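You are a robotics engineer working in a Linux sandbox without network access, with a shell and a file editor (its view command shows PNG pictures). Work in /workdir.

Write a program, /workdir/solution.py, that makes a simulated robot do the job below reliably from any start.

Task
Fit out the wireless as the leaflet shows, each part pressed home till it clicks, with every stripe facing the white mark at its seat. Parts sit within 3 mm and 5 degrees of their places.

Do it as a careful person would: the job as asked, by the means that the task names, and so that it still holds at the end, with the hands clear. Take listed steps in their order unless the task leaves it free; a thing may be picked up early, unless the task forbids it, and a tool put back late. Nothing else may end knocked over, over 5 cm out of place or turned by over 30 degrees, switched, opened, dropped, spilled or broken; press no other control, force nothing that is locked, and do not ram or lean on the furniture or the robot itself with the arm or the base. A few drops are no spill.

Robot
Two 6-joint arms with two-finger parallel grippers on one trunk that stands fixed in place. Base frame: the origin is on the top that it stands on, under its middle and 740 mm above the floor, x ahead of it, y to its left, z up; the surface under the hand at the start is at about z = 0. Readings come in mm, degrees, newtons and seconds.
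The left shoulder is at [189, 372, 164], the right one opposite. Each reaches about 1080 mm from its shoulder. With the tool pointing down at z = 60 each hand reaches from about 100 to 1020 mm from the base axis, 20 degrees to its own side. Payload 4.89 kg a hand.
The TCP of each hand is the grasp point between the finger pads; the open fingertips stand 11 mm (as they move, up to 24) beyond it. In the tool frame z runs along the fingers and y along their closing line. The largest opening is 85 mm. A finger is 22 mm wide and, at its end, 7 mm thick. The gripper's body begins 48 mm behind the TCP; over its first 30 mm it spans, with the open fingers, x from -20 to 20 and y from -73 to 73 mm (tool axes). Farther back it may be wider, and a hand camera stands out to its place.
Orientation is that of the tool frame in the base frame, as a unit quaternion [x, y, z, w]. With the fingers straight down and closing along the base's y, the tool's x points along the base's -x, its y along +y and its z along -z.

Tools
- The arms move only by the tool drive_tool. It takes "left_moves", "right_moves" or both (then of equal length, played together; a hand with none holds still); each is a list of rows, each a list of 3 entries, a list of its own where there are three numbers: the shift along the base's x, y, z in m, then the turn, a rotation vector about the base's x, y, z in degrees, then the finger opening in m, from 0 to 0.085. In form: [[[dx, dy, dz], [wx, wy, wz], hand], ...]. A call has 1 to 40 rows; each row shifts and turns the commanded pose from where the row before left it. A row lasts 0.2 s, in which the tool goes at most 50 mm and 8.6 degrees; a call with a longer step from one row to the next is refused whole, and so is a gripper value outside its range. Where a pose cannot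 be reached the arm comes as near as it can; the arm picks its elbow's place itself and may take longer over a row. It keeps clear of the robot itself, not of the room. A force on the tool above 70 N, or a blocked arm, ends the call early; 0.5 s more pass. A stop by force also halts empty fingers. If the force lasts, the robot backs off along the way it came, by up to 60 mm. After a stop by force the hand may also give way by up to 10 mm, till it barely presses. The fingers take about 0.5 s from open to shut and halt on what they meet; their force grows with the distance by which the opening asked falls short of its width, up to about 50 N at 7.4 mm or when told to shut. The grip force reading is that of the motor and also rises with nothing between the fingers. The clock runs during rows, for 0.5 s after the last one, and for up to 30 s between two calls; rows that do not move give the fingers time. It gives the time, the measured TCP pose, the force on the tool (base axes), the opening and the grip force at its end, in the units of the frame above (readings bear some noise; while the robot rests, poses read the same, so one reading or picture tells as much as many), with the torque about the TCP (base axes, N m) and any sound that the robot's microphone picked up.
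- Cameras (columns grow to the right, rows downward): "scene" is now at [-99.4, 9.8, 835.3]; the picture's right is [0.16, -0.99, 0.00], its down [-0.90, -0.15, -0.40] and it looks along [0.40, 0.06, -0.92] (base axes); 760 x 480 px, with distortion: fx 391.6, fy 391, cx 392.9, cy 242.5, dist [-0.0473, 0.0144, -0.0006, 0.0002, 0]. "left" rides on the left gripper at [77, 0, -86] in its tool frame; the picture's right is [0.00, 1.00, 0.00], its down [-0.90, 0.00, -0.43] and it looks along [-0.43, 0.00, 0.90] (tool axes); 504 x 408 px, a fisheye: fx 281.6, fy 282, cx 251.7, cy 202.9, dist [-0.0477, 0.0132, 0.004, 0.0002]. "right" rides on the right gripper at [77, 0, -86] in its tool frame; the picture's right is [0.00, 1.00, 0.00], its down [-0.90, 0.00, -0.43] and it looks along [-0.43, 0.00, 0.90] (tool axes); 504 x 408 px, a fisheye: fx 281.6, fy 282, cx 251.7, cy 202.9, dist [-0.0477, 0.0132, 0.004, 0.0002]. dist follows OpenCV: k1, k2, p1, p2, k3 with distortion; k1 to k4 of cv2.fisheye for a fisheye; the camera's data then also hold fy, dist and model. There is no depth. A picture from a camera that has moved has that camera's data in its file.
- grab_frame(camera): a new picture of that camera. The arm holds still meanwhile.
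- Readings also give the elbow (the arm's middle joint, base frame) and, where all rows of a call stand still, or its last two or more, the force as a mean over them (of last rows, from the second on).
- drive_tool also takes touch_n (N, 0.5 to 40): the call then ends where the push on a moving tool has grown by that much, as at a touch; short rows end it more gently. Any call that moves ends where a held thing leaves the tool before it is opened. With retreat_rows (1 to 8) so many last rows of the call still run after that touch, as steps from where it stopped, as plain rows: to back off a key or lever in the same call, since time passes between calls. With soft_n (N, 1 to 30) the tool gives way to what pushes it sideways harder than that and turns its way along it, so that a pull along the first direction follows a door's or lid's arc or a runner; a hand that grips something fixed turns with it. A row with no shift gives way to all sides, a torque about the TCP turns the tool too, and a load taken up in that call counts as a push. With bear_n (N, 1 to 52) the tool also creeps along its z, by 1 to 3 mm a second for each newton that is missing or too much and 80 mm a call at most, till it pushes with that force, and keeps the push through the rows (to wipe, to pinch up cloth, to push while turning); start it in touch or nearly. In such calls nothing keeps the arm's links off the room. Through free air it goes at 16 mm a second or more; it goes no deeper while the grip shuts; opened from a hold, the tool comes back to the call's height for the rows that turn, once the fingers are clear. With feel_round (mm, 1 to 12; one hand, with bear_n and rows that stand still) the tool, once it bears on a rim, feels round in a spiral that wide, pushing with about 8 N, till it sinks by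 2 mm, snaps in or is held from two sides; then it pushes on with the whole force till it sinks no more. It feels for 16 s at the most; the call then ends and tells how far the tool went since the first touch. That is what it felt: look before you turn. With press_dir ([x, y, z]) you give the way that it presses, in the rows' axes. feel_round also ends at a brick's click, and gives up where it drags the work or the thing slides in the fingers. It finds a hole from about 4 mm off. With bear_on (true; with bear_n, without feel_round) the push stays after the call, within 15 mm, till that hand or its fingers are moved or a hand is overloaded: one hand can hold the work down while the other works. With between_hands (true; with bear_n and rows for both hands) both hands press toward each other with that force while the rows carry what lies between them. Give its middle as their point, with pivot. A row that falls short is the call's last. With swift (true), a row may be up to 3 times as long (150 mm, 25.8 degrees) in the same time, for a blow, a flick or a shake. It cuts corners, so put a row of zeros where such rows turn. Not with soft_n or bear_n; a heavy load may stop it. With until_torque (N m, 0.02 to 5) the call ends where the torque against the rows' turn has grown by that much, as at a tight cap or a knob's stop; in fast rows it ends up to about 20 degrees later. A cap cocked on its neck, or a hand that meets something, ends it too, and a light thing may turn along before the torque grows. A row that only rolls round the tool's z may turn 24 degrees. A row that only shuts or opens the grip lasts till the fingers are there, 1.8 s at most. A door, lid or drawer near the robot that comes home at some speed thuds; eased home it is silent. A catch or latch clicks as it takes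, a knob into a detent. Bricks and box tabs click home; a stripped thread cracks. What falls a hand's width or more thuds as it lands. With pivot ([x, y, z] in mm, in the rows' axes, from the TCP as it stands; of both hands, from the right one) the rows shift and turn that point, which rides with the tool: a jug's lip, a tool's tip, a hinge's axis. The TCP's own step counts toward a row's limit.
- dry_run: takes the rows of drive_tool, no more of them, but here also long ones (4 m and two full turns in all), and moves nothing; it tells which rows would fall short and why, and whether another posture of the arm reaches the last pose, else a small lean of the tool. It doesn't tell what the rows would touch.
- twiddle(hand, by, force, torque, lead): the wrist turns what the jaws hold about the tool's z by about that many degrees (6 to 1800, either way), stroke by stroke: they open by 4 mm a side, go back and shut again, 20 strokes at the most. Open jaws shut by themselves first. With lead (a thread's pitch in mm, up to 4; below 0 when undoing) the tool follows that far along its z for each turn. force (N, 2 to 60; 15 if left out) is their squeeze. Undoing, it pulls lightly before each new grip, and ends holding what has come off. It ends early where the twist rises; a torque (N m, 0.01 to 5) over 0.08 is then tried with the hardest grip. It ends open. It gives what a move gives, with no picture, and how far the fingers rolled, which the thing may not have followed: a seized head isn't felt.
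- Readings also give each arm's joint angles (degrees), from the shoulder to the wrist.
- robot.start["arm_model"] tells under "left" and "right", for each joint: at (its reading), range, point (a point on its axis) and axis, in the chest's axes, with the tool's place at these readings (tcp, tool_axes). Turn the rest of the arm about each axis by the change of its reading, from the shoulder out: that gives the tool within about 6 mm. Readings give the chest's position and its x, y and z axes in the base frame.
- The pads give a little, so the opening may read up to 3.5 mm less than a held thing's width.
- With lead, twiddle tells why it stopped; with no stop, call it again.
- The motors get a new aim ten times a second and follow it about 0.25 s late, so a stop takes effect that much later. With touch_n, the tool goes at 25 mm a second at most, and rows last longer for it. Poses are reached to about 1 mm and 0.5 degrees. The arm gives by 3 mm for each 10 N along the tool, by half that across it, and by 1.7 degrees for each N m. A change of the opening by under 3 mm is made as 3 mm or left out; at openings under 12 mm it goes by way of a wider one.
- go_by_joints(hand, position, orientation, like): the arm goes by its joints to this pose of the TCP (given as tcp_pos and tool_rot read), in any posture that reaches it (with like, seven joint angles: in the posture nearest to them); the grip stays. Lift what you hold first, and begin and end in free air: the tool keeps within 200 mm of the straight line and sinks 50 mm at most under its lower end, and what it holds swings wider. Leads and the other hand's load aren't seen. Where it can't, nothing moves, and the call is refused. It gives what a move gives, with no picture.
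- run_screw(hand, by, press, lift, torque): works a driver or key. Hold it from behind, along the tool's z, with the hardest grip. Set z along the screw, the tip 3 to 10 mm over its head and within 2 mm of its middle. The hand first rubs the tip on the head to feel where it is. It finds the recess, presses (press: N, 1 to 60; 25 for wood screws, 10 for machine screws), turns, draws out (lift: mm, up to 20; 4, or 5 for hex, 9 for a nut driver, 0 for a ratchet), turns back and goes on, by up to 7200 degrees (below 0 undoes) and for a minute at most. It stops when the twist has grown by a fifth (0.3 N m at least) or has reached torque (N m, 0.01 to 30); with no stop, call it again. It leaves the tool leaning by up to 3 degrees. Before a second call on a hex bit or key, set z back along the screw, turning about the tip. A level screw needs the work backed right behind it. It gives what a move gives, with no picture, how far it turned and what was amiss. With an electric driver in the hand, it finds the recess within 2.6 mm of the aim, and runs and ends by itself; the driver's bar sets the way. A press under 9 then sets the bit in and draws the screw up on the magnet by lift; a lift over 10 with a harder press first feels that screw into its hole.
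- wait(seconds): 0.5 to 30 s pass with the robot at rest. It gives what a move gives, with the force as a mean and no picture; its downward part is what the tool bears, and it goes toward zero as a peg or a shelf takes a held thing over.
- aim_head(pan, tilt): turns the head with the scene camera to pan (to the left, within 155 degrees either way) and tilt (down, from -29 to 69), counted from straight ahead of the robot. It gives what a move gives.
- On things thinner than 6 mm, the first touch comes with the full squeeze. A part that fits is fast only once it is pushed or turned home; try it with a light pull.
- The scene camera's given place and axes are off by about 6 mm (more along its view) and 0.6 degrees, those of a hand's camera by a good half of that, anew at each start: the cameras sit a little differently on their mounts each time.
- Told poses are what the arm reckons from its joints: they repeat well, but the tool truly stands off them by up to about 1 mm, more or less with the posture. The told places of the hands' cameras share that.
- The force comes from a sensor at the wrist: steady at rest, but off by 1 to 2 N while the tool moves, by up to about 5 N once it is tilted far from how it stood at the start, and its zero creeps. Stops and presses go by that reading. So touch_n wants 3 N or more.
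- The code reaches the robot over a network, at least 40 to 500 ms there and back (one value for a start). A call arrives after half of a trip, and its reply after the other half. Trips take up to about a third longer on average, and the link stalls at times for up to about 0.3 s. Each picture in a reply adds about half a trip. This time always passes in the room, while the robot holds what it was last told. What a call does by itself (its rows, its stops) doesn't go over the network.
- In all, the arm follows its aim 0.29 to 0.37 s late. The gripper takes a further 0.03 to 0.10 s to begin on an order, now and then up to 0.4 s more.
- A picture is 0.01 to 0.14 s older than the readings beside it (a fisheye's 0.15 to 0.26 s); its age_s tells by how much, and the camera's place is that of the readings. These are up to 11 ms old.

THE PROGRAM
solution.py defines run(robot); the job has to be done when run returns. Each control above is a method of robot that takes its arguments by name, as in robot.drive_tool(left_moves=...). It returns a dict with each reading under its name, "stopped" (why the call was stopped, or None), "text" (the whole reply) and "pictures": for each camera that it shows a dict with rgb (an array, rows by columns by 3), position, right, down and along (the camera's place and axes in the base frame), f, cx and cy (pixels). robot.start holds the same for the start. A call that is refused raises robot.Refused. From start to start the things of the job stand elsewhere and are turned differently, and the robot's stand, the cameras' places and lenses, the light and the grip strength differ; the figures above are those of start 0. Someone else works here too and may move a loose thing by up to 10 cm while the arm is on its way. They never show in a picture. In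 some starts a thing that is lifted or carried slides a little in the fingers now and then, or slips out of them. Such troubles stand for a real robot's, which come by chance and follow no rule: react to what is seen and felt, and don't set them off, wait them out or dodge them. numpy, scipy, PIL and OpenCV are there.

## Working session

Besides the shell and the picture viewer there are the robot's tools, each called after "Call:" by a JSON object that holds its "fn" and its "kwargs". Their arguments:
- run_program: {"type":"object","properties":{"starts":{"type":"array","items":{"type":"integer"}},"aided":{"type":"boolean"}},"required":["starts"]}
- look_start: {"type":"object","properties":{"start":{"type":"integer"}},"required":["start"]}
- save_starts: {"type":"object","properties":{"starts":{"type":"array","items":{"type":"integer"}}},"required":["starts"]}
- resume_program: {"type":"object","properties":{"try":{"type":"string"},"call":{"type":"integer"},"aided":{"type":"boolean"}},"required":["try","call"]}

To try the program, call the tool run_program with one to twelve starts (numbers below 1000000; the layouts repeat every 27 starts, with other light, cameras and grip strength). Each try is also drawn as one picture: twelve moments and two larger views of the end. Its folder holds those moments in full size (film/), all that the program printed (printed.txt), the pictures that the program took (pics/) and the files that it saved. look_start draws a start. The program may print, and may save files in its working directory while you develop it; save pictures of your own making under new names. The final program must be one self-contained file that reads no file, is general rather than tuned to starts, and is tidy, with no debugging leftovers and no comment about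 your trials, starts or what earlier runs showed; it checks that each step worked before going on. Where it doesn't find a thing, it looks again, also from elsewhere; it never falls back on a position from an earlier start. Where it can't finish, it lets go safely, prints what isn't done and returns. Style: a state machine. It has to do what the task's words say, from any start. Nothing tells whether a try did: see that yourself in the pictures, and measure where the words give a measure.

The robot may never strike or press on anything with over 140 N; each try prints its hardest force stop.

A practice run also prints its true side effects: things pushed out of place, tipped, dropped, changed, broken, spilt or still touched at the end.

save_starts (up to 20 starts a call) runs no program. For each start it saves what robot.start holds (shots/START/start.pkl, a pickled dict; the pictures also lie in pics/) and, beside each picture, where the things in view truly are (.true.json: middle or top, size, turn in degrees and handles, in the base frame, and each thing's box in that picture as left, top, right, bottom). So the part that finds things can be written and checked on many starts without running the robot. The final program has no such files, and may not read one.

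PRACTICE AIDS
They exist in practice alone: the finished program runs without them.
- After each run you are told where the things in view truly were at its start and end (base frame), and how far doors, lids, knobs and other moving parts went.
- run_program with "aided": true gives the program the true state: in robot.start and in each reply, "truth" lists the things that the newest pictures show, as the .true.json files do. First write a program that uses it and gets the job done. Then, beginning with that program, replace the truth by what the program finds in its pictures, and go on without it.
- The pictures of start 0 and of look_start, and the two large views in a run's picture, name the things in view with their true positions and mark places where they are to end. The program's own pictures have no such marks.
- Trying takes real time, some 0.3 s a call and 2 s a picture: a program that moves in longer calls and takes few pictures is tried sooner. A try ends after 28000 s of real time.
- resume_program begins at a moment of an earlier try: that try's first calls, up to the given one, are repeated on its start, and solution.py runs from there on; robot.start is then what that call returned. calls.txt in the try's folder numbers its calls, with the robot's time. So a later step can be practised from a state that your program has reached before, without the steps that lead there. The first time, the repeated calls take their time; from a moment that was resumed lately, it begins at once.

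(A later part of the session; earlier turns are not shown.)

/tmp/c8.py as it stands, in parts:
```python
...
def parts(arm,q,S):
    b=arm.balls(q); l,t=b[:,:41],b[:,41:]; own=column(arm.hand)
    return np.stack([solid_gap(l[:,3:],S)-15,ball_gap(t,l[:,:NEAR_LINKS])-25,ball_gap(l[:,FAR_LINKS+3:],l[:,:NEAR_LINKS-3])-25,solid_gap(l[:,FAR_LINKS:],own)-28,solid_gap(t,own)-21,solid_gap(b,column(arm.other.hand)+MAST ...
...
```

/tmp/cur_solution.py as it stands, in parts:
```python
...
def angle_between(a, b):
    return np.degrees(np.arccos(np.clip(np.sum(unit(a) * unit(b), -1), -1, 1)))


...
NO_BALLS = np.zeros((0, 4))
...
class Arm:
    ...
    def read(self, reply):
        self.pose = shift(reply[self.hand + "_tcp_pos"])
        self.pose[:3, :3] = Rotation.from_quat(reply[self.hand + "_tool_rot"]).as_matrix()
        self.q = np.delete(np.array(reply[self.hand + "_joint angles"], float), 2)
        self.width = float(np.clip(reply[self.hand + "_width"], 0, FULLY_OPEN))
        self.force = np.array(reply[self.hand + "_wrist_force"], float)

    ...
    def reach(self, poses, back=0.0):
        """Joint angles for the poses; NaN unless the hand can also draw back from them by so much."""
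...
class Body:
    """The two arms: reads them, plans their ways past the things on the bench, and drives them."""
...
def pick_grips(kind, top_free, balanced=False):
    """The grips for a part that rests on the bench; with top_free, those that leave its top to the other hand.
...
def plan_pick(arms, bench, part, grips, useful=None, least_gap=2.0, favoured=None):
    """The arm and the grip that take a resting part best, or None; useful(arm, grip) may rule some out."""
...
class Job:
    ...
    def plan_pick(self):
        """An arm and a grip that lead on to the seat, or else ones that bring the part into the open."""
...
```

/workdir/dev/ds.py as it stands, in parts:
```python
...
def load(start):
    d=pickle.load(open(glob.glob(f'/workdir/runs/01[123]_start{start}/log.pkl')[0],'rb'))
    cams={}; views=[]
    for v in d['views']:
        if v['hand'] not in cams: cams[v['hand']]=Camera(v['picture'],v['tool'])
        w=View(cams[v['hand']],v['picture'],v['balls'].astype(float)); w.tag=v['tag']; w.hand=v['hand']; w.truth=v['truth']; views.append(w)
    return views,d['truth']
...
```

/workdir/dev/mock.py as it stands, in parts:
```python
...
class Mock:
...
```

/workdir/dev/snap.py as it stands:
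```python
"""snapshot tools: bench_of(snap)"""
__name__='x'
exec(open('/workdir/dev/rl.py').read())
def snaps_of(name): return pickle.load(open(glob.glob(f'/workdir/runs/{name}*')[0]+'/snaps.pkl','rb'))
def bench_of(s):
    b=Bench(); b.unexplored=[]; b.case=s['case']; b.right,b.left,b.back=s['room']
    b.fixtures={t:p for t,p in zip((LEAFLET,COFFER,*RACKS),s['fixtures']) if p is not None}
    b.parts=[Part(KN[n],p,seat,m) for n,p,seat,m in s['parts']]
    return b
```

```bash
cd /workdir && cat > /tmp/s61.py <<'E'
exec(open('/workdir/dev/snap.py').read())
np.set_printoptions(suppress=True, linewidth=200, precision=1)
S=snaps_of('026_start61')
for s in S[:1]+S[-1:]:
    print(s['n'],[ (n, None if p is None else np.round(p[:3,3])) for n,p,seat,m in s['parts']])
L=pickle.load(open(glob.glob('/workdir/runs/026_start61*')[0]+'/log.pkl','rb'))
for i,l in enumerate(L):
    ts=[(t['name'],np.round(t['centre'])) for t in l['truth'] or [] if 'knob' in t['name'] or 'dial' in t['name']]
    if ts and (i<22 or i>140 and i%5==0): print(i,l['state'],ts)
E
python3 /tmp/s61.py; sed -n 1,30p runs/026_start61*/trace.txt; tail -32 runs/026_start61*/trace.txt; cat dev/world.py
```

```text
54 [('red valve', None), ('gold valve', None), ('grey valve', None), ('blue valve', array([ 439., -120.,   14.])), ('clear valve', array([ 439., -498.,   14.])), ('green coil', array([241., 324.,  19.])), ('orange coil', array([ 461., -325.,   17.])), ('can', array([443., 285.,  22.])), ('can', array([439.,  48.,  22.])), ('dial', array([ 297., -611.,   -0.])), ('knob', array([ 189., -570.,   -0.])), ('knob', array([431., 179.,  -0.]))]
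196 [('red valve', None), ('gold valve', None), ('grey valve', None), ('blue valve', None), ('clear valve', None), ('green coil', None), ('orange coil', None), ('can', None), ('can', None), ('dial', None), ('knob', array([ 188., -571.,   -0.])), ('knob', array([432., 179.,  -0.]))]
0 survey [('fluted knob', array([431., 179.,   9.])), ('fluted knob', array([ 186., -572.,    9.])), ('tuning dial', array([ 295., -614.,   11.]))]
1 survey [('fluted knob', array([431., 179.,   9.])), ('fluted knob', array([ 186., -572.,    9.])), ('tuning dial', array([ 295., -614.,   11.]))]
2 survey [('fluted knob', array([431., 179.,   9.])), ('fluted knob', array([ 186., -572.,    9.])), ('tuning dial', array([ 295., -614.,   11.]))]
3 survey [('fluted knob', array([431., 179.,   9.])), ('fluted knob', array([ 186., -572.,    9.])), ('tuning dial', array([ 295., -614.,   11.]))]
4 survey [('fluted knob', array([431., 179.,   9.])), ('fluted knob', array([ 186., -572.,    9.])), ('tuning dial', array([ 295., -614.,   11.]))]
5 survey [('fluted knob', array([431., 179.,   9.])), ('fluted knob', array([ 186., -572.,    9.])), ('tuning dial', array([ 295., -614.,   11.]))]
6 survey [('fluted knob', array([431., 179.,   9.])), ('fluted knob', array([ 186., -572.,    9.])), ('tuning dial', array([ 295., -614.,   11.]))]
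7 survey [('fluted knob', array([431., 179.,   9.])), ('fluted knob', array([ 186., -572.,    9.])), ('tuning dial', array([ 295., -614.,   11.]))]
8 survey [('fluted knob', array([431., 179.,   9.])), ('fluted knob', array([ 186., -572.,    9.])), ('tuning dial', array([ 295., -614.,   11.]))]
9 survey [('fluted knob', array([431., 179.,   9.])), ('fluted knob', array([ 186., -572.,    9.])), ('tuning dial', array([ 295., -614.,   11.]))]
10 survey [('fluted knob', array([431., 179.,   9.])), ('fluted knob', array([ 186., -572.,    9.])), ('tuning dial', array([ 295., -614.,   11.]))]
11 survey [('fluted knob', array([431., 179.,   9.])), ('fluted knob', array([ 186., -572.,    9.])), ('tuning dial', array([ 295., -614.,   11.]))]
12 survey [('fluted knob', array([431., 179.,   9.])), ('fluted knob', array([ 186., -572.,    9.])), ('tuning dial', array([ 295., -614.,   11.]))]
13 survey [('fluted knob', array([431., 179.,   9.])), ('fluted knob', array([ 186., -572.,    9.])), ('tuning dial', array([ 295., -614.,   11.]))]
14 survey [('fluted knob', array([431., 179.,   9.])), ('fluted knob', array([ 186., -572.,    9.])), ('tuning dial', array([ 295., -614.,   11.]))]
15 survey [('fluted knob', array([431., 179.,   9.])), ('fluted knob', array([ 186., -572.,    9.])), ('tuning dial', array([ 295., -614.,   11.]))]
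16 survey [('fluted knob', array([431., 179.,   9.])), ('fluted knob', array([ 186., -572.,    9.])), ('tuning dial', array([ 295., -614.,   11.]))]
17 approach [('fluted knob', array([431., 179.,   9.])), ('fluted knob', array([ 186., -572.,    9.])), ('tuning dial', array([ 295., -614.,   11.]))]
18 grasp [('fluted knob', array([431., 179.,   9.])), ('fluted knob', array([ 186., -572.,    9.])), ('tuning dial', array([ 295., -614.,   11.]))]
19 approach [('fluted knob', array([431., 179.,   9.])), ('fluted knob', array([ 186., -572.,    9.])), ('tuning dial', array([ 295., -614.,   11.]))]
20 approach [('fluted knob', array([431., 179.,   9.])), ('fluted knob', array([ 186., -572.,    9.])), ('tuning dial', array([ 295., -614.,   11.]))]
21 grasp [('fluted knob', array([431., 179.,   9.])), ('fluted knob', array([ 186., -572.,    9.])), ('tuning dial', array([ 295., -614.,   11.]))]
145 search [('fluted knob', array([431., 179.,   9.])), ('fluted knob', array([ 186., -572.,    9.])), ('tuning dial', array([ 295., -614.,   11.]))]
150 search [('fluted knob', array([431., 179.,   9.])), ('fluted knob', array([ 186., -572.,    9.])), ('tuning dial', array([ 295., -614.,   11.]))]
155 search [('fluted knob', array([431., 179.,   9.])), ('fluted knob', array([ 186., -572.,    9.])), ('tuning dial', array([ 295., -614.,   11.]))]
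160 search [('fluted knob', array([431., 179.,   9.])), ('fluted knob', array([ 186., -572.,    9.])), ('tuning dial', array([ 295., -614.,   11.]))]
165 search [('fluted knob', array([431., 179.,   9.])), ('fluted knob', array([ 186., -572.,    9.])), ('tuning dial', array([ 295., -614.,   11.]))]
170 search [('fluted knob', array([431., 179.,   9.])), ('fluted knob', array([ 186., -572.,    9.])), ('tuning dial', array([ 295., -614.,   11.]))]
175 search [('fluted knob', array([431., 179.,   9.])), ('fluted knob', array([ 186., -572.,    9.])), ('tuning dial', array([ 295., -614.,   11.]))]
180 search [('fluted knob', array([431., 179.,   9.])), ('fluted knob', array([ 186., -572.,    9.])), ('tuning dial', array([ 295., -614.,   11.]))]
185 search [('fluted knob', array([431., 179.,   9.])), ('fluted knob', array([ 186., -572.,    9.])), ('tuning dial', array([ 295., -614.,   11.]))]
190 search [('fluted knob', array([431., 179.,   9.])), ('fluted knob', array([ 186., -572.,    9.])), ('tuning dial', array([ 295., -614.,   11.]))]
195 search [('fluted knob', array([431., 179.,   9.])), ('fluted knob', array([ 186., -572.,    9.])), ('tuning dial', array([ 295., -614.,   11.]))]
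200 inspect [('fluted knob', array([431., 179.,   9.])), ('fluted knob', array([ 321., -238.,   63.])), ('tuning dial', array([ 295., -614.,   11.]))]
205 inspect [('fluted knob', array([ 317., -118.,   63.])), ('fluted knob', array([ 321., -238.,   63.])), ('tuning dial', array([ 295., -614.,   11.]))]
cwd /workdir/runs/026_start61
[0s cpu1 #0] start 
[3s cpu1 #0] survey 
[89s cpu11 #17] plan_ahead 
[89s cpu13 #17] next_step can
[89s cpu13 #17] approach 
[104s cpu13 #18] grasp 
  refit 0.61
[114s cpu13 #19] lay_down 
[129s cpu14 #19] next_step clear valve
[129s cpu14 #19] approach 
[137s cpu15 #20] grasp 
[137s cpu15 #20] approach 
[143s cpu15 #21] grasp 
  refit 0.67
[154s cpu16 #22] lay_down 
[165s cpu16 #22] next_step red valve
[165s cpu16 #22] approach 
[175s cpu16 #23] grasp 
  refit 0.81
[185s cpu17 #24] pass_to_top 
  refit 0.76
[206s cpu17 #26] measure 
  sight 0.98
  sight 0.98
  sight 0.9
  sight 0.89
stripes [[52.34, 0.03], [51.66, 0.03], [68.14, 1.43]] expected 62.0 seen 62.3 1.37
[220s cpu18 #30] come_over_seat 
[224s cpu18 #31] lower 
[1707s cpu217 #196] next_step knob
[1707s cpu217 #196] approach 
[1718s cpu217 #197] grasp 
  refit 0.85
[1728s cpu218 #198] come_over_seat 
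[1732s cpu218 #199] lower 
touch at 0.9 [ 2.3 -1.2  5.4] 
[1743s cpu218 #200] align 
[1743s cpu218 #200] press 
  push -0.2 [ 0.5  0.4 14.4] 
  push -1.4 [-0.4  1.6 21.5] snap
[1751s cpu218 #200] inspect 
inspect knob 1.0 [-0.  -0.4 -1. ] 0.0
   TRUTH [0.4 0.1 0. ] yaw -8.0 tilt 0
[1753s cpu218 #201] next_step knob
[1753s cpu218 #201] approach 
[1758s cpu218 #202] grasp 
  refit 0.9
[1768s cpu218 #203] come_over_seat 
[1773s cpu218 #204] lower 
touch at 0.2 [-0.3  0.7  2.1] 
[1784s cpu219 #205] align 
[1784s cpu219 #205] press 
  push -0.1 [-1.3  2.6 10.3] 
  push -0.2 [-3.5  5.4 19.8] 
  push -1.5 [-4.   5.7 27.3] snap
[1794s cpu219 #205] inspect 
inspect knob 0.97 [-0.2 -0.7 -0.5] 0.0
   TRUTH [ 0.5 -0.1  0. ] yaw -172.0 tilt 0
[1797s cpu219 #206] next_step 
[1797s cpu219 #206] finish 
Not done: dial at its shaft
exec(open('/workdir/dev/ds.py').read())
exec(open('/workdir/dev/mock.py').read())
K={'red':RED,'gold':GOLD,'grey':GREY,'blue':BLUE,'clear':CLEAR,'green':GREEN,'orange':ORANGE,'screening':CAN,'tuning':DIAL,'fluted':KNOB}
poses=pickle.load(open('/workdir/dev/poses.pkl','rb')); calib=pickle.load(open('/workdir/dev/calib.pkl','rb'))
def world(st):
    T=pickle.load(open(glob.glob(f'/workdir/runs/01[123]_start{st}/log.pkl')[0],'rb'))['truth']
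    b=Bench(); b.unexplored=[]; b.case=calib[st][0]; up=lambda t:upright([*t['centre'][:2],0],t['yaw'])
    b.fixtures[LEAFLET]=up(tfind(T,'leaflet')[0]); c=[t for t in T if 'coffer' in t['name']][0]; b.fixtures[COFFER]=upright([*c['centre'][:2],0],-84)
    b.fixtures[RACKS[0]]=up(tfind(T,'long valve rack')[0])@shift(-30*X); b.fixtures[RACKS[1]]=up(tfind(T,'short valve rack')[0])
    b.right=c['centre'][1]-220; b.left=max(540,c['centre'][1]+1135)
    order=[RED,GOLD,GREY,BLUE,CLEAR,GREEN,ORANGE,CAN,DIAL,KNOB]
    b.parts=sorted([Part(K[n],shift(np.r_[(c-K[n].middle(P))[:2],0])@P) for n,P,c in poses[st]],key=lambda p:order.index(p.kind))
    return b,Body(Mock(globals(),st),b)
```

```bash
cd /workdir && cat > /tmp/s61.py <<'E'
exec(open('/workdir/dev/snap.py').read())
exec(open('/workdir/dev/mock.py').read())
np.set_printoptions(suppress=True, linewidth=200, precision=1)
S=snaps_of('026_start61')
def body_of(s,b):
    body=Body(Mock(globals(),7),b)
    for a,(pose,q,w,o,load,sh,c,stop) in zip(body.arms,s['arms']):
        a.pose,a.q,a.width,a.opening,a.load,a.shunned,a.caution,a.stop=pose,q,w,o,load,[],c,stop
    return body
for s in (S[0],S[4]):
    b=bench_of(s); body=body_of(s,b)
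    for a in body.arms: a.load=NO_BALLS
    for part in b.parts[9:11]:
        arm,grip=plan_pick(body.arms,b,part,pick_grips(part.kind,True))
        print(part.kind.name,arm.hand,arm.reach(part.pose@grip.tool),angle_between(grip.tool[:3,2],-Z),grip.opening)
    part=b.parts[9]
    for p in b.parts[:9]: pass
L=pickle.load(open(glob.glob('/workdir/runs/026_start61*')[0]+'/log.pkl','rb'))
print(L[196]['hand'],L[197]['hand'],L[197]['tools'][L[197]['hand']])
E
python3 /tmp/s61.py
```

```text
dial left [[ 67.9  83.5  12.8 131.7  82.7 -10.2]] 36.00000000013049 51.2
knob left [[ 67.9  71.3  36.1 132.2  63.  -44.5]] 36.00000000013049 48.0
dial right [[-73.7  -8.2 148.8 132.4  81.3  46.2]] 12.000000000527479 51.2
knob left [[ 66.9  74.8  27.5 121.4  58.9 -56.2]] 36.00000000013049 48.0
left left [[  -0.5   -0.8   -0.4  219.5]
 [  -0.6    0.6   -0.5 -530. ]
 [   0.6    0.    -0.8   86.2]
 [   0.     0.     0.     1. ]]
```

```bash
cd /workdir && cat src/h_parts.py; cat dev/holdset.py
```

```text
# ---------------------------------------------------------------- the parts

BASE_RADIUS, BASE_LOW, BASE_HIGH, STRIPE_RADIUS = 15.0, 14.0, 34.0, 16.0
BASE = [(0, 4), (3, 4), (3, 10.5), (BASE_LOW, 10.5), (BASE_LOW, BASE_RADIUS), (BASE_HIGH, BASE_RADIUS)]
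BASE_RIMS = [(BASE_LOW, BASE_RADIUS, -1), (BASE_HIGH, BASE_RADIUS, 0)]


@dataclass(eq=False)
class Kind:
    """A kind of part. Its frame stands at its foot, with z to its top and the stripe toward -y."""
    name: str
    colour: str
    outline: list  # height and radius, from the foot up
    rims: list  # height, radius and the way that the face beside it looks (0 for a change of colour)
    hold: float  # height of the TCP when it is held from above
    lean: float = 90.0  # of its axis above the level, as it rests on the bench
    striped: bool = True
    bore: float = 0.0  # radius of the opening in its foot
    side_lean: float = 0.0  # of a standing kind that has fallen on its side

    def __post_init__(self):
        self.heights, self.radii = np.array(self.outline, float).T
        self.length, self.radius = self.heights[-1], self.radii.max()
        self.plugs, self.lies = self.outline[:len(BASE)] == BASE, self.lean < 45
        self.crown = self.heights[self.radii > 4.5][-1]  # where its body ends, below any cap

    def radius_at(self, height):
        return np.interp(height, self.heights + 1e-6 * np.arange(len(self.heights)), self.radii, 0, 0)

    def width_at(self, low, high):
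        """Its greatest width between two heights."""
        return 2 * self.radius_at(np.linspace(low, high, 16)).max()

    def resting(self, x, y, yaw, slope=0.0):
        """Its pose on the bench, with its middle over x, y and its top (or its x) toward yaw and raised by slope."""
        if not self.lies and not slope:
            return upright([x, y, 0], yaw)
        lean = np.radians(self.lean + slope)
        axis = heading(yaw) * np.cos(lean) + Z * np.sin(lean)
        rise = np.max(self.radii * np.cos(lean) - (self.heights - self.length / 2) * np.sin(lean))
        return frame([x, y, rise], axis, np.cross(axis, heading(yaw + 90))) @ shift(-Z * self.length / 2)

    def middle(self, pose):
        return transform(pose, Z * self.length / 2)

    def place_of(self, pose):
        """Its x, y and yaw, as resting() takes them."""
        return [*self.middle(pose)[:2], bearing(pose[:3, 2 if self.lies else 0])]

    def askew(self, pose):
        """By how much its axis leans otherwise than when it rests as usual."""
        return abs(90 - angle_between(pose[:3, 2], Z) - self.lean)

    def end_for_end(self, pose):
        return pose @ shift(Z * self.length) @ turn(X * 180)

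    @cached_property
    def slabs(self):
        """Cylinders (low, high, radius) that hold it."""
        cuts = [0.0]
        for height in np.arange(1.0, self.length):
            if np.ptp(self.radius_at(np.arange(cuts[-1] + 0.5, height + 1))) > 3 and height - cuts[-1] > 3:
                cuts.append(height)
        cuts.append(self.length)
        return [(low, high, self.width_at(low + 0.5, high - 0.5) / 2) for low, high in zip(cuts, cuts[1:])]

    def solids(self, pose):
        return [cylinder(pose, *slab) for slab in self.slabs]

    def balls(self, pose):
        """Balls that fill it."""
        heights = np.linspace(min(12, self.length / 2), max(self.length - 12, self.length / 2), 6)
        radii = [self.width_at(height - 8, height + 8) / 2 + 1 for height in heights]
        return np.column_stack([transform(pose, heights[:, None] * Z), radii])

    @cached_property
    def skin(self):
        """Points all over it and at its middle, as balls of no size."""
        heights = np.linspace(0, self.length, 8)
        rings = [*self.outline, *zip(heights, self.radius_at(heights)), (self.length / 2, 0)]
        return np.concatenate([np.insert(ring(radius, 12), [2, 2], [z, 0], 1) for z, radius in rings])

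    @cached_property
    def fillings(self):
        """Points well inside it, with the colours that they show in; clear glass has none."""
        def inside(low, high):
            heights = np.linspace(low, high, 4)
            return np.concatenate([np.insert(ring(0.65 * self.radius_at(z), 5), [2, 2], [z, 0], 1) for z in heights])

        base = [(inside(BASE_LOW + 4, BASE_HIGH - 6), "black")] * self.plugs
        return base + [(inside(BASE_HIGH + 8 if self.plugs else 4, self.crown - 6), self.colour)] * (self is not CLEAR)

    def cover(self, low, high, inset=2.5):
        """Points within its side view between two heights, counted from its middle."""
        points = patch((low + inset, high - inset), (-24, 24), 3)
        return points[np.abs(points[:, 1]) < self.radius_at(points[:, 0]) - inset] - [self.length / 2, 0]

    def flanks(self, low, high, beyond=5.0):
        heights = np.arange(low, high, 4)
        radii = self.radius_at(heights) + beyond
        return np.concatenate([np.stack([heights, side * radii], 1) for side in (-1, 1)]) - [self.length / 2, 0]

    @cached_property
    def pattern(self):
        """How it looks on a map."""
        if not self.lies:
            inside = np.concatenate([ring(share * self.radius, 12) for share in (0.3, 0.5, 0.8)])
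            around = np.concatenate([ring(self.radius + 5), ring(self.radius + 12)])
            mark = patch((0, 0), (-4, -13), 1.5) if self.striped else inside
            return [(inside, self.colour, 0.8 if self.striped else 0.5), (mark, DARK + " gold grey", 0.5),
                    (around, self.colour, -0.8)]
        low, half = BASE_HIGH if self.plugs else 0.0, self.length / 2
        around = np.concatenate([self.flanks(low + 2, self.crown), patch((self.crown + 5 - half,) * 2, (-10, 10))])
        if not self.plugs:
            around = np.concatenate([around, patch((-5 - half,) * 2, (-16, 16))])
            return [(self.cover(0, self.crown), self.colour, 1.0), (around, self.colour + " black", -0.6)]
        return [(self.cover(low, self.crown), self.colour, 0.6), (around, self.colour, -0.4),
                (self.cover(BASE_LOW, BASE_HIGH), "black", 0.4), (self.flanks(BASE_LOW, BASE_HIGH), "black", -0.15)]

    def edges(self, eye):
        """Points on the edges that an eye (in its frame) sees, and the way along the edge at each."""
        away, side = np.hypot(eye[0], eye[1]), bearing(eye)
        heights = np.arange(BASE_LOW + 2 if self.plugs else 2, self.crown - 1, 2.5)
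        radii = self.radius_at(heights)
        slopes = self.radius_at(heights + 0.5) - self.radius_at(heights - 0.5)
        cosines = (radii + slopes * (eye[2] - heights)) / away
        keep = (np.abs(cosines) < 0.9) & (np.abs(slopes) < 1.2)
        points, ways = [], []
        from_side = self.lies or away > 1.5 * abs(eye[2])
        for sign in (-1, 1) if from_side else ():
            out = heading(side + sign * np.degrees(np.arccos(cosines[keep])))
            points.append(out * radii[keep, None] + Z * heights[keep, None])
            ways.append(out * slopes[keep, None] + Z)
        for height, radius, facing in self.rims:
            out = heading(side + np.arange(0, 360, 10))
            near = (out @ eye - radius) / away
            seen = (near > 0) != (facing * (eye[2] - height) > 0)
            out = out[seen & ((np.abs(near) > 0.35) | (not from_side))]
            points.append(out * radius + Z * height)
            ways.append(np.cross(Z, out))
        if self.bore and eye[2] < -0.2 * away:
            out = heading(np.arange(0, 360, 10.0))
            points.append(out * self.bore)
            ways.append(np.cross(Z, out))
        return np.concatenate(points), np.concatenate(ways)


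def valve(name, colour, bulb, cap, hold, lean):
    top = bulb[-1][0]
    return Kind(name, colour, BASE + bulb + [(top, 3.3), (top + 7, 3.3)] * cap, BASE_RIMS, hold, lean)


def coil(name, colour):
    return Kind(name, colour, BASE + [(34, 14.2), (62, 14.2), (66, 13.5)], BASE_RIMS + [(66, 13.5, 1)], 67, -3)


RED = valve("red valve", "red", [(34, 14.7), (74, 14.7), (79, 13.2), (82, 10.3), (84, 5)], True, 80, -1)
GOLD = valve("gold valve", "gold", [(34, 14.7), (82, 14.7), (87, 13.2), (90, 10.3), (92, 5)], True, 88, -1)
GREY = valve("grey valve", PALE, [(34, 14.6), (66, 18.2), (73, 18.3), (78, 16.8), (84, 12.3), (87, 11.7),
                                  (96, 11.5), (98, 9), (99, 5)], True, 83, 3)
BLUE = valve("blue valve", "blue", [(34, 14.3), (66, 17.7), (76, 18.1), (80, 17), (86, 12), (89, 11.3),
                                    (99, 11.2), (102, 7)], False, 84, 3)
CLEAR = valve("clear valve", PALE, [(34, 14.3), (72, 19.3), (85, 19.6), (89, 18), (95, 13), (98, 12),
                                    (109, 11.8), (112, 7)], False, 92, 5)
GREEN, ORANGE = coil("green coil", "green"), coil("orange coil", "orange")
CAN = Kind("can", PALE, [(0, 22), (73, 22), (75, 21)], [(0, 22, -1), (0, 22, 0), (74.5, 21.5, 1), (74.5, 21.5, 0)],
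           75, 0, striped=False, bore=20.0)
SKIRT = 3.0
DIAL = Kind("dial", "cream", [(0, 24), (SKIRT, 24), (SKIRT, 14.6), (21, 14.6)],
            [(0, 24, -1), (SKIRT, 24, 1), (21, 14.6, 1)], 29, side_lean=-27.0)
KNOB = Kind("knob", "brown", [(0, 13), (18, 13)], [(0, 13, -1), (18, 13, 1)], 28, striped=False)

PLAINLY, FAINTLY = 0.53, 0.42  # scores of a part's fit to pictures
RESTING_SLACK = {True: (1.2, 6, 6, 8, 2), False: (5, 5, 0.2, 0.2, 0.2)}  # for lying and for standing parts


def fit_outline(kind, sightings, guess, slack, reach=3.0):
    """Fits the part's edges to views, each given with the pose of the frame that the part is fixed in.

    The slack is how far the guess may be off along its axes and about its x and y. Returns the pose in that
    frame and the share of the edge points that found an edge.
    """
    pivot = shift(Z * kind.length / 2)
    pose, moved, share = guess, np.zeros(5), 0.0
    offsets = np.linspace(-3, 3, 25)
    for blur in reach * np.geomspace(1, 0.01, 16):
        rows, targets, weights, hits = [], [], [], []
        for view, holder in sightings:
            place = holder @ pose
            points, ways = kind.edges(transform(inverse(place), view.eye))
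            world = transform(place, points)
            pixels = view.project(world)
            distance = np.linalg.norm(world - view.eye, axis=1)
            clear = view.camera.sees(pixels, 6) & (lookup(view.blocked, pixels, cv2.INTER_NEAREST) > distance + 20)
            if clear.sum() < 8:
                continue
            points, ways, world, pixels = points[clear], ways[clear], world[clear], pixels[clear]
            normals = unit(view.project(transform(place, points + 0.1 * ways)) - pixels)[:, ::-1] * [1, -1]
            pulls = np.sum((view.project(world[:, None] + place[:3, :3].T) - pixels[:, None]) * normals[:, None], 2)
            twists = np.cross(points - pivot[:3, 3], pulls)[:, :2] * np.pi / 180
            spread = max(1.1, blur * view.camera.focal[0] / distance.mean())
            along = pixels[:, None] + normals[:, None] * (offsets * spread)[:, None]
            inner, outer = (lookup(view.colours, along + side * normals[:, None]) for side in (-0.75, 0.75))
            strength = np.sum((outer - inner) ** 2, 2)
            votes = (strength / (1 + strength / 2500)) ** 1.5 * np.exp(-offsets ** 2 / 2) + 1e-3
            rows.append(np.concatenate([pulls, twists], 1))
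            targets.append(votes @ offsets * spread / votes.sum(1) * 1.4)
            middle = strength[:, 9:16].max(1)
            weights.append(middle / (middle + 120) / spread ** 2)
            hits.append((middle > 60) & (middle > 0.7 * strength[:, 4:21].max(1)))
        if not rows:
            return guess, 0.0
        rows, targets, weights = np.concatenate(rows), np.concatenate(targets), np.concatenate(weights)
        prior = 4 / np.square(slack)
        change = np.linalg.solve(rows.T * weights @ rows + np.diag(prior), rows.T * weights @ targets - prior * moved)
        moved += change
        pose = pose @ pivot @ shift(change[:3]) @ turn([*change[3:], 0]) @ inverse(pivot)
        share = np.concatenate(hits).mean()
    return pose, share


def colour_fits(kind, sightings, poses):
    """For each of the poses, the share of the part's inside that shows in its colours."""
    fits, counts = np.zeros((2, len(poses)))
    for view, holder in sightings:
        for points, colours in kind.fillings:
            points = place_balls(holder @ poses, points)[..., :3]
            pixels = view.project(points)
            shown = view.shows(points, pixels)
            fits += np.sum(lookup(view.layer(colours), pixels) * shown, 1)
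            counts += shown.sum(1)
    return fits / np.maximum(counts, 12)


def bore_shows(sightings, pose):
    """1 if a foot that faces a view has a shaft's dark hole in its middle, -1 if it has none; else 0."""
    view, foot = min(((view, holder @ pose) for view, holder in sightings),
                     key=lambda each: unit(each[0].eye - each[1][:3, 3]) @ each[1][:3, 2])
    if unit(view.eye - foot[:3, 3]) @ foot[:3, 2] > -0.3:
        return 0
    middle, around = (lookup(view.grey, view.project(transform(foot, np.insert(points, 2, 0, 1))))
                      for points in (patch((-2, 2), (-2, 2), 1), ring(7)))
    return 1 if middle.min() < np.median(around) - 0.3 else -1


def fit_and_score(kind, sightings, guess, slack):
    """How plainly the sightings show the part near the guess, and its pose."""
    pose, share = fit_outline(kind, sightings, guess, slack, reach=4.0)
    if kind.plugs:
        return 0.7 * share + 0.3 * colour_fits(kind, sightings, pose[None])[0], pose
    return share + (0 if kind.lies else 0.15 * bore_shows(sightings, pose)), pose


def best_fit(kind, sightings, guesses, slack):
    """The best score and pose from the first of the guesses, which is favoured, and the likeliest others."""
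    guesses = np.array(guesses)
    others = guesses[1:][np.argsort(-colour_fits(kind, sightings, guesses)[1:])[:10]]
    fits = [fit_and_score(kind, sightings, guess, slack) for guess in [guesses[0], *others]]
    return max([fits[0]] + [(score - 0.03, pose) for score, pose in fits[1:]], key=lambda fit: fit[0])


def fit_resting(kind, views, guess):
    """The pose of a part on the bench, from a guess that may be some way off along its axis."""
    sightings = [(view, np.eye(4)) for view in views]
    fits = [fit_outline(kind, sightings, guess @ shift(Z * along), RESTING_SLACK[kind.lies])
            for along in ((0, -6, 6) if kind.lies else (0,))]
    return max(fits, key=lambda fit: fit[1])


def mouth_darkness(view, pose):
    """How much darker than the wood a can's foot end looks."""
    disc = np.column_stack([np.concatenate([ring(8, 8), ring(14, 12)]), np.zeros(20)])
    return -np.median(lookup(view.tones, view.project(transform(pose, disc)))[:, 0])


def shows_anode(view, pose):
    """Whether a pale valve is darker along its middle than at its flanks, as only the clear one is."""
    def shade(offsets):
        return np.median(lookup(view.tones, view.project(middle + np.outer(offsets, side)[:, None]))[..., 0])

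    middle = transform(pose, np.arange(56, 78, 2.0)[:, None] * Z)
    side = unit(np.cross(view.eye - pose[:3, 3], pose[:3, 2]))
    return shade([-2, 0, 2]) - shade([-13, -10, 10, 13]) < -0.07


def shade_round(view, pose, angles):
    """The brightness of a base at these angles round its axis."""
    points = heading(angles) * STRIPE_RADIUS + np.arange(17.0, 31.5, 1.5)[:, None, None] * Z
    return np.median(lookup(view.grey, view.project(transform(pose, points))), 0)


def stripe_in(shades):
    """The index at which a stripe stands out most from shades taken a degree apart, and by how much it does."""
    core, flank = np.convolve(shades, np.ones(11) / 11, "same"), np.convolve(shades, np.ones(5) / 5, "same")
    contrast = core[15:-15] - np.maximum(flank[2:-28], flank[28:-2])
    best = 15 + contrast.argmax()
    near = np.arange(best - 13, best + 14)
    weights = np.clip(shades[near] - core[best] + 0.7 * contrast.max(), 0, 0.5 * abs(contrast.max())) + 1e-9
    return near @ weights / weights.sum(), contrast.max()


def dial_turned(view, pose):
    """The dial's pose, turned so that its -y lies along the black stripe; and how plainly that shows."""
    stripe = np.array([[0, -r, 21.3] for r in np.arange(1.5, 13.0)] + [[0, -r, 4.0] for r in np.arange(17, 23.0)])

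    def contrast(yaws, offsets, inside, outside):
        across = np.add.outer(offsets, [-outside, -inside, inside, outside])
        local = stripe + across[..., None, None] * X
        points = transform(pose, np.einsum("aij,bcdj->abcdi", spins(yaws)[:, :3, :3], local))
        a, b, c, d = np.moveaxis(lookup(view.grey, view.project(points)), 2, 0)
        return np.sqrt(np.maximum(a - b, 0) * np.maximum(d - c, 0)).mean(2).max(1)

    yaws = np.arange(0, 360, 4.0)
    plain = contrast(yaws, np.array([-1.0, 0, 1]), 0.8, 3.2)
    yaws = yaws[plain.argmax()] + np.arange(-14, 14.1, 0.5)
    fine = contrast(yaws, np.arange(-2, 2.1, 0.1), 1.1, 2.1)
    best = np.average(yaws, weights=np.maximum(fine - 0.9 * fine.max(), 1e-9))
    return pose @ turn(Z * best), plain.max()


def stripe_off(kind, view, pose):
    """By how much an upright part's stripe is seen to be turned from the pose's -y; 0 if none shows."""
    if kind.plugs:
        index, contrast = stripe_in(shade_round(view, pose, -90 + np.arange(-45.0, 46)))
        return index - 45 if contrast > 0.3 else 0.0
    return wrap(bearing(dial_turned(view, pose)[0][:3, 0]) - bearing(pose[:3, 0])) if kind.striped else 0.0
"""in-hand views with their true pose (fit that agrees with the truth) -> dev/holdset.pkl (indices only)"""
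_a=__import__('sys').argv[1:]
exec(open('/workdir/dev/rl.py').read())
class A: pass
def mkhold(e,pose):
    a=A(); a.pose=e['tools'][e['hold'][0]]; return Hold(a,KN[e['step']],pose,30,False)
if __name__=='__main__':
  out=[]
  for d in sorted(sum([glob.glob(f'/workdir/runs/{a}*') for a in _a],[])):
    L,pics=rlog(d); n=0
    for i,e in enumerate(L):
        if not e['hold'] or e['state'] not in('grasp','pass_to_top','pass_back','measure') or not KN[e['step']].lies: continue
        two=e['state'].startswith('pass')
        if two and e['hand']!=e['hold'][0] or e['state']=='measure' and (e['hand']==e['hold'][0] or L[i-1]['state']=='measure' and L[i-1]['hand']==e['hand'] and e['step']!='clear valve'): continue
        idx=[i,i+1] if two else [i]; vs=[rview(L,pics,j) for j in idx]; h=mkhold(e,e['hold'][2]); k=h.kind
        t=truth_of(e,k,k.middle(h.place)) or truth_of(L[idx[-1]],k,k.middle(h.place))
        if not t: continue
        def err(p):
            W=h.arm.pose@p; return np.linalg.norm(k.middle(W)-t['centre'])+.5*abs(angle_between(W[:3,2],Z)-t['tilt'])
        p=fit_outline(k,[(v,h.arm.pose) for v in vs],h.pose,(3,3,4,4,4),reach=4.)[0]
        if err(p)>5:
            gs=sorted([h.pose]+list(h.swung()),key=err)[:6]
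            p=min([p]+[fit_outline(k,[(v,h.arm.pose) for v in vs],g,(4,4,6,6,6),reach=4.)[0] for g in gs],key=err)
        out.append(dict(run=d,idx=idx,true=p,err=err(p),kind=k.name,state=e['state'],off=angle_between(p[:3,2],h.pose[:3,2])))
        if out[-1]['off']>12 or err(p)>6: print(d[-7:],idx,k.name,e['state'],'off',round(out[-1]['off']),'err',round(err(p),1))
  pickle.dump(out,open('/workdir/dev/holdset.pkl','wb')); print(len(out))
```

```bash
cd /workdir && cat > /tmp/sc.py <<'E'
import glob,re,collections,numpy as np
D=collections.defaultdict(list)
for f in sorted(glob.glob('/workdir/runs/02[1-6]_*/trace.txt')):
    kind=state=None
    for l in open(f):
        m=re.match(r'\[.*\] (\w+) ?(.*)',l)
        if m:
            state=m[1]
            if state=='next_step': kind=m[2].strip()
        m=re.match(r'\s+(refit|sight|found) ([\d.]+)',l)
        if m: D[(kind,state,m[1],f.split('/')[-2][:3]>='025')].append(float(m[2]))
for k,v in sorted(D.items()):
    if k[-1]: print(k,len(v),np.round(np.percentile(v,[0,10,50,90]),2))
E
python3 /tmp/sc.py; ls runs; du -sh runs; df -h /workdir | tail -1; cat dev/rl.py; cat dev/show.py
```

```text
('blue valve', 'find_in_hand', 'found', True) 1 [0.9 0.9 0.9 0.9]
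('blue valve', 'grasp', 'refit', True) 11 [0.37 0.65 0.72 0.88]
('blue valve', 'measure', 'sight', True) 40 [0.76 0.84 0.92 0.96]
('blue valve', 'pass_back', 'refit', True) 1 [0.7 0.7 0.7 0.7]
('blue valve', 'pass_to_top', 'refit', True) 10 [0.58 0.65 0.68 0.72]
('can', 'find_in_hand', 'found', True) 2 [0.74 0.76 0.84 0.92]
('can', 'grasp', 'refit', True) 35 [0.16 0.61 0.79 0.88]
('can', 'measure', 'sight', True) 66 [0.64 0.79 0.93 0.99]
('can', 'pass_to_top', 'refit', True) 22 [0.56 0.6  0.7  0.81]
('clear valve', 'find_in_hand', 'found', True) 5 [0.47 0.47 0.52 0.65]
('clear valve', 'grasp', 'refit', True) 11 [0.59 0.61 0.67 0.73]
('clear valve', 'measure', 'sight', True) 40 [0.57 0.65 0.76 0.84]
('clear valve', 'pass_back', 'refit', True) 1 [0.56 0.56 0.56 0.56]
('clear valve', 'pass_to_top', 'refit', True) 15 [0.42 0.43 0.48 0.61]
('dial', 'grasp', 'refit', True) 20 [0.34 0.49 0.62 0.7 ]
('dial', 'turn_dial', 'refit', True) 15 [0.69 0.71 0.74 0.77]
('gold valve', 'grasp', 'refit', True) 13 [0.67 0.76 0.81 0.87]
('gold valve', 'measure', 'sight', True) 44 [0.84 0.85 0.91 0.97]
('gold valve', 'pass_back', 'refit', True) 1 [0.76 0.76 0.76 0.76]
('gold valve', 'pass_to_top', 'refit', True) 11 [0.61 0.65 0.75 0.8 ]
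('green coil', 'grasp', 'refit', True) 24 [0.63 0.74 0.81 0.84]
('green coil', 'measure', 'sight', True) 56 [0.64 0.83 0.91 0.96]
('green coil', 'pass_to_top', 'refit', True) 14 [0.54 0.56 0.68 0.74]
('grey valve', 'find_in_hand', 'found', True) 1 [0.83 0.83 0.83 0.83]
('grey valve', 'grasp', 'refit', True) 11 [0.39 0.65 0.72 0.82]
('grey valve', 'measure', 'sight', True) 40 [0.83 0.88 0.92 0.97]
('grey valve', 'pass_to_top', 'refit', True) 10 [0.31 0.57 0.66 0.74]
('knob', 'grasp', 'refit', True) 48 [0.19 0.57 0.86 0.96]
('orange coil', 'find_in_hand', 'found', True) 1 [0.69 0.69 0.69 0.69]
('orange coil', 'grasp', 'refit', True) 8 [0.61 0.69 0.74 0.78]
('orange coil', 'measure', 'sight', True) 32 [0.65 0.75 0.87 0.94]
('orange coil', 'pass_to_top', 'refit', True) 9 [0.55 0.58 0.63 0.67]
('red valve', 'find_in_hand', 'found', True) 1 [0.86 0.86 0.86 0.86]
('red valve', 'grasp', 'refit', True) 10 [0.74 0.77 0.81 0.88]
('red valve', 'measure', 'sight', True) 40 [0.82 0.89 0.93 0.98]
('red valve', 'pass_to_top', 'refit', True) 10 [0.48 0.63 0.76 0.8 ]
003_start9
004_start9
005_start9
006_start9
007_start36
008_start36
009_start0
009_start1
009_start2
010_start8
011_start0
011_start1
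011_start2
011_start3
011_start4
011_start5
011_start6
011_start7
011_start8
012_start10
012_start11
012_start12
012_start13
012_start14
012_start15
012_start16
012_start17
012_start9
013_start18
013_start19
013_start20
013_start21
013_start22
013_start23
013_start24
013_start25
013_start26
014_start0
014_start10
014_start9
015_start10
015_start2
015_start3
015_start9
016_start3
017_start3
018_start1
018_start4
018_start5
018_start6
018_start9
019_start0
019_start1
020_start2
020_start7
021_start27
021_start28
021_start32
021_start33
021_start34
021_start35
022_start37
022_start38
022_start39
022_start40
022_start41
022_start42
022_start43
022_start44
023_start45
023_start46
023_start47
023_start48
023_start49
023_start50
023_start51
023_start52
024_start0
024_start11
024_start14
024_start17
024_start20
024_start25
024_start3
024_start5
025_start53
025_start54
025_start55
025_start56
025_start57
025_start58
026_start59
026_start60
026_start61
026_start62
026_start63
026_start64
026_start65
026_start66
3.4G	runs
/dev/vda        252G  5.0G   77G   7% /
"""run-log tools: exec(open('dev/rl.py').read())"""
exec(open('/workdir/dev/ds.py').read())
np.set_printoptions(suppress=True,linewidth=200,precision=2)
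KN={k.name:k for k in (RED,GOLD,GREY,BLUE,CLEAR,GREEN,ORANGE,CAN,DIAL,KNOB)}
def rlog(name):
    d=glob.glob(f'/workdir/runs/{name}*')[0] if not name.startswith('/') else name
    L=pickle.load(open(d+'/log.pkl','rb')); pics=sorted(p for p in glob.glob(d+'/pics/*.png') if not p.split('/')[-1].startswith('000'))
    return L,pics
def rview(L,pics,i):
    e=L[i]; p=dict(e['picture'],rgb=np.array(Image.open(pics[i]).convert('RGB')))
    cam=Camera(p,e['tools'][e['hand']]); cam.correction=[x for x in L if x['hand']==e['hand']][-1]['correction']
    return View(cam,p,e['balls'].astype(float))
def tname(k): return {'can':'screening can','dial':'tuning dial','knob':'fluted knob'}.get(k.name,k.name)
def truth_of(e,kind,near):
    ts=[t for t in e['truth'] or [] if t['name']==tname(kind)]
    return min(ts,key=lambda t:np.linalg.norm(np.array(t['centre'])-near)) if ts else None
def draw(view,kind,pose,z=2,col=(0,255,0),im=None,half=110):
    im=cv2.resize(view.rgb,None,fx=z,fy=z,interpolation=cv2.INTER_CUBIC) if im is None else im
    pts,_=kind.edges(transform(inverse(pose),view.eye))
    for p in view.project(transform(pose,pts)): cv2.circle(im,tuple(int(v) for v in np.round((p+.5)*z-.5)),1 if z>2 else 0,col,-1)
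    return im
def crop(im,view,point,half,z):
    c=(view.project(np.array(point,float))*z).astype(int); h=half*z
    im=np.pad(im,((h,h),(h,h),(0,0))); c=np.clip(c,0,np.array(im.shape[1::-1])-2*h); return im[c[1]:c[1]+2*h,c[0]:c[0]+2*h]
"""show.py RUN i j k ... : the looks with the believed hold / part drawn"""
_a=__import__('sys').argv[1:]
exec(open('/workdir/dev/rl.py').read())
L,pics=rlog(_a[0]); ims=[]; half=int(__import__('os').environ.get('HALF',0))
for i in map(int,_a[1:]):
    e=L[i]; v=rview(L,pics,i); k=KN.get(e['step']); W=None
    if e['hold']: W=e['tools'][e['hold'][0]]@e['hold'][2]
    elif e['part'] is not None: W=e['part']
    im=cv2.resize(v.rgb,None,fx=2,fy=2,interpolation=cv2.INTER_CUBIC)
    if W is not None:
        try: im=draw(v,k,W,2,im=im)
        except Exception as x: print(x)
        t=truth_of(e,k,k.middle(W))
        print(i,e['state'],e['hand'],'believed',np.round(k.middle(W)),np.round(W[:3,2],2),'true',t and (t['centre'],t['yaw'],t['tilt']))
    if half and W is not None: im=crop(im,v,k.middle(W),half,2)
    else: im=cv2.resize(im,None,fx=.5,fy=.5,interpolation=cv2.INTER_AREA)
    ims.append(label(im[::-1,::-1],f"{i} {e['state']} {e['hand']}"))
save(tile(ims,min(3,len(ims))))
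```

```bash
cd /workdir && HALF=110 python3 dev/show.py 026_start62 61 62 63 64 65 66; grep -n "clear" -A22 runs/026_start62/trace.txt | head -50
```

```text
62 approach right believed [ 423. -391.   19.] [0.28 0.96 0.08] true ([424.0, -392.0, 19.0], -169.0, 85)
63 grasp right believed [ 421. -394.   88.] [0.3  0.95 0.07] true ([422.0, -395.0, 87.0], -175.0, 86)
64 pass_to_top right believed [ 324. -164.  160.] [0.24 0.66 0.71] true ([325.0, -165.0, 158.0], -90.0, 45)
65 pass_to_top left believed [ 324. -164.  160.] [0.24 0.66 0.71] true ([325.0, -165.0, 158.0], -90.0, 45)
66 find_in_hand left believed [ 392. -215.  182.] [0.12 0.71 0.7 ] true ([391.0, -215.0, 181.0], -104.0, 45)
134:[560s cpu26 #62] next_step clear valve
135-[560s cpu26 #62] approach 
136-[568s cpu26 #63] grasp 
137-  refit 0.61
138-[578s cpu27 #64] pass_to_top 
139-  refit 0.42
140:pass_to_top: the clear valve is not plainly seen in the hand
141-[586s cpu27 #66] recover 
142-[589s cpu27 #66] find_in_hand 
143-  found 0.47 4
144-[605s cpu29 #69] pass_to_top 
145-  refit 0.43
146-[632s cpu29 #71] measure 
147-  sight 0.69
148-  sight 0.84
149-  sight 0.81
150-  sight 0.68
151-stripes [[31.24, 1.11], [47.17, 0.04], [141.47, 0.28]] expected 72.0 seen 69.9 1.05
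152-[663s cpu30 #75] come_over_seat 
153-[672s cpu31 #76] lower 
154-touch at 2.6 [1.3 0.5 3.2] 
155-[683s cpu31 #77] align 
156-[685s cpu31 #77] centre_key 
157-   TEXT None ["left joints allow a turn about the tool's z of: [230.0, -120.0]"]
158-   TEXT stopped in row 20 (left hand): the torque grew by the amount asked; the commanded pose is now the measured one ["left joints allow a turn about the tool's z of: [230.0, -110.0]", 'stopped in row 20 (left hand): the torque grew by the amount asked; the commanded pose is now the measured one']
159-key 15.7 [ 0.   0.2 -0.1]
160-   TEXT None ["left joints allow a turn about the tool's z of: [210.0, -130.0]"]
161-   TEXT stopped in row 14 (left hand): the torque grew by the amount asked; the commanded pose is now the measured one ["left joints allow a turn about the tool's z of: [210.0, -140.0]", 'stopped in row 14 (left hand): the torque grew by the amount asked; the commanded pose is now the measured one']
162-key -13.5 [ 0.4 -0.2 -0.5]
--
169:inspect clear valve 0.8 [0.  0.  0.1] 1.3
170-   TRUTH [0. 0. 0.] yaw 1.0 tilt 0
171-[712s cpu31 #78] next_step green coil
172-[712s cpu31 #78] approach 
173-[719s cpu32 #79] grasp 
174-  refit 0.84
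175-[729s cpu32 #80] pass_to_top 
176-  refit 0.76
177-[754s cpu33 #82] measure 
178-  sight 0.64
179-  sight 0.84
180-  sight 0.93
181-  sight 0.82
182-stripes [[78.12, 0.18], [125.8, 1.24], [120.16, 0.06]] expected 60.0 seen 55.3 1.42
183-[771s cpu34 #86] come_over_seat 
184-[781s cpu35 #87] lower 
185-touch at 12.0 [ 0.1 -0.6 -1.4] 
186-touch at 2.8 [ 2.6 -0.2  0.7] 
187-[794s cpu35 #88] align 
188-[795s cpu35 #88] centre_key 
```

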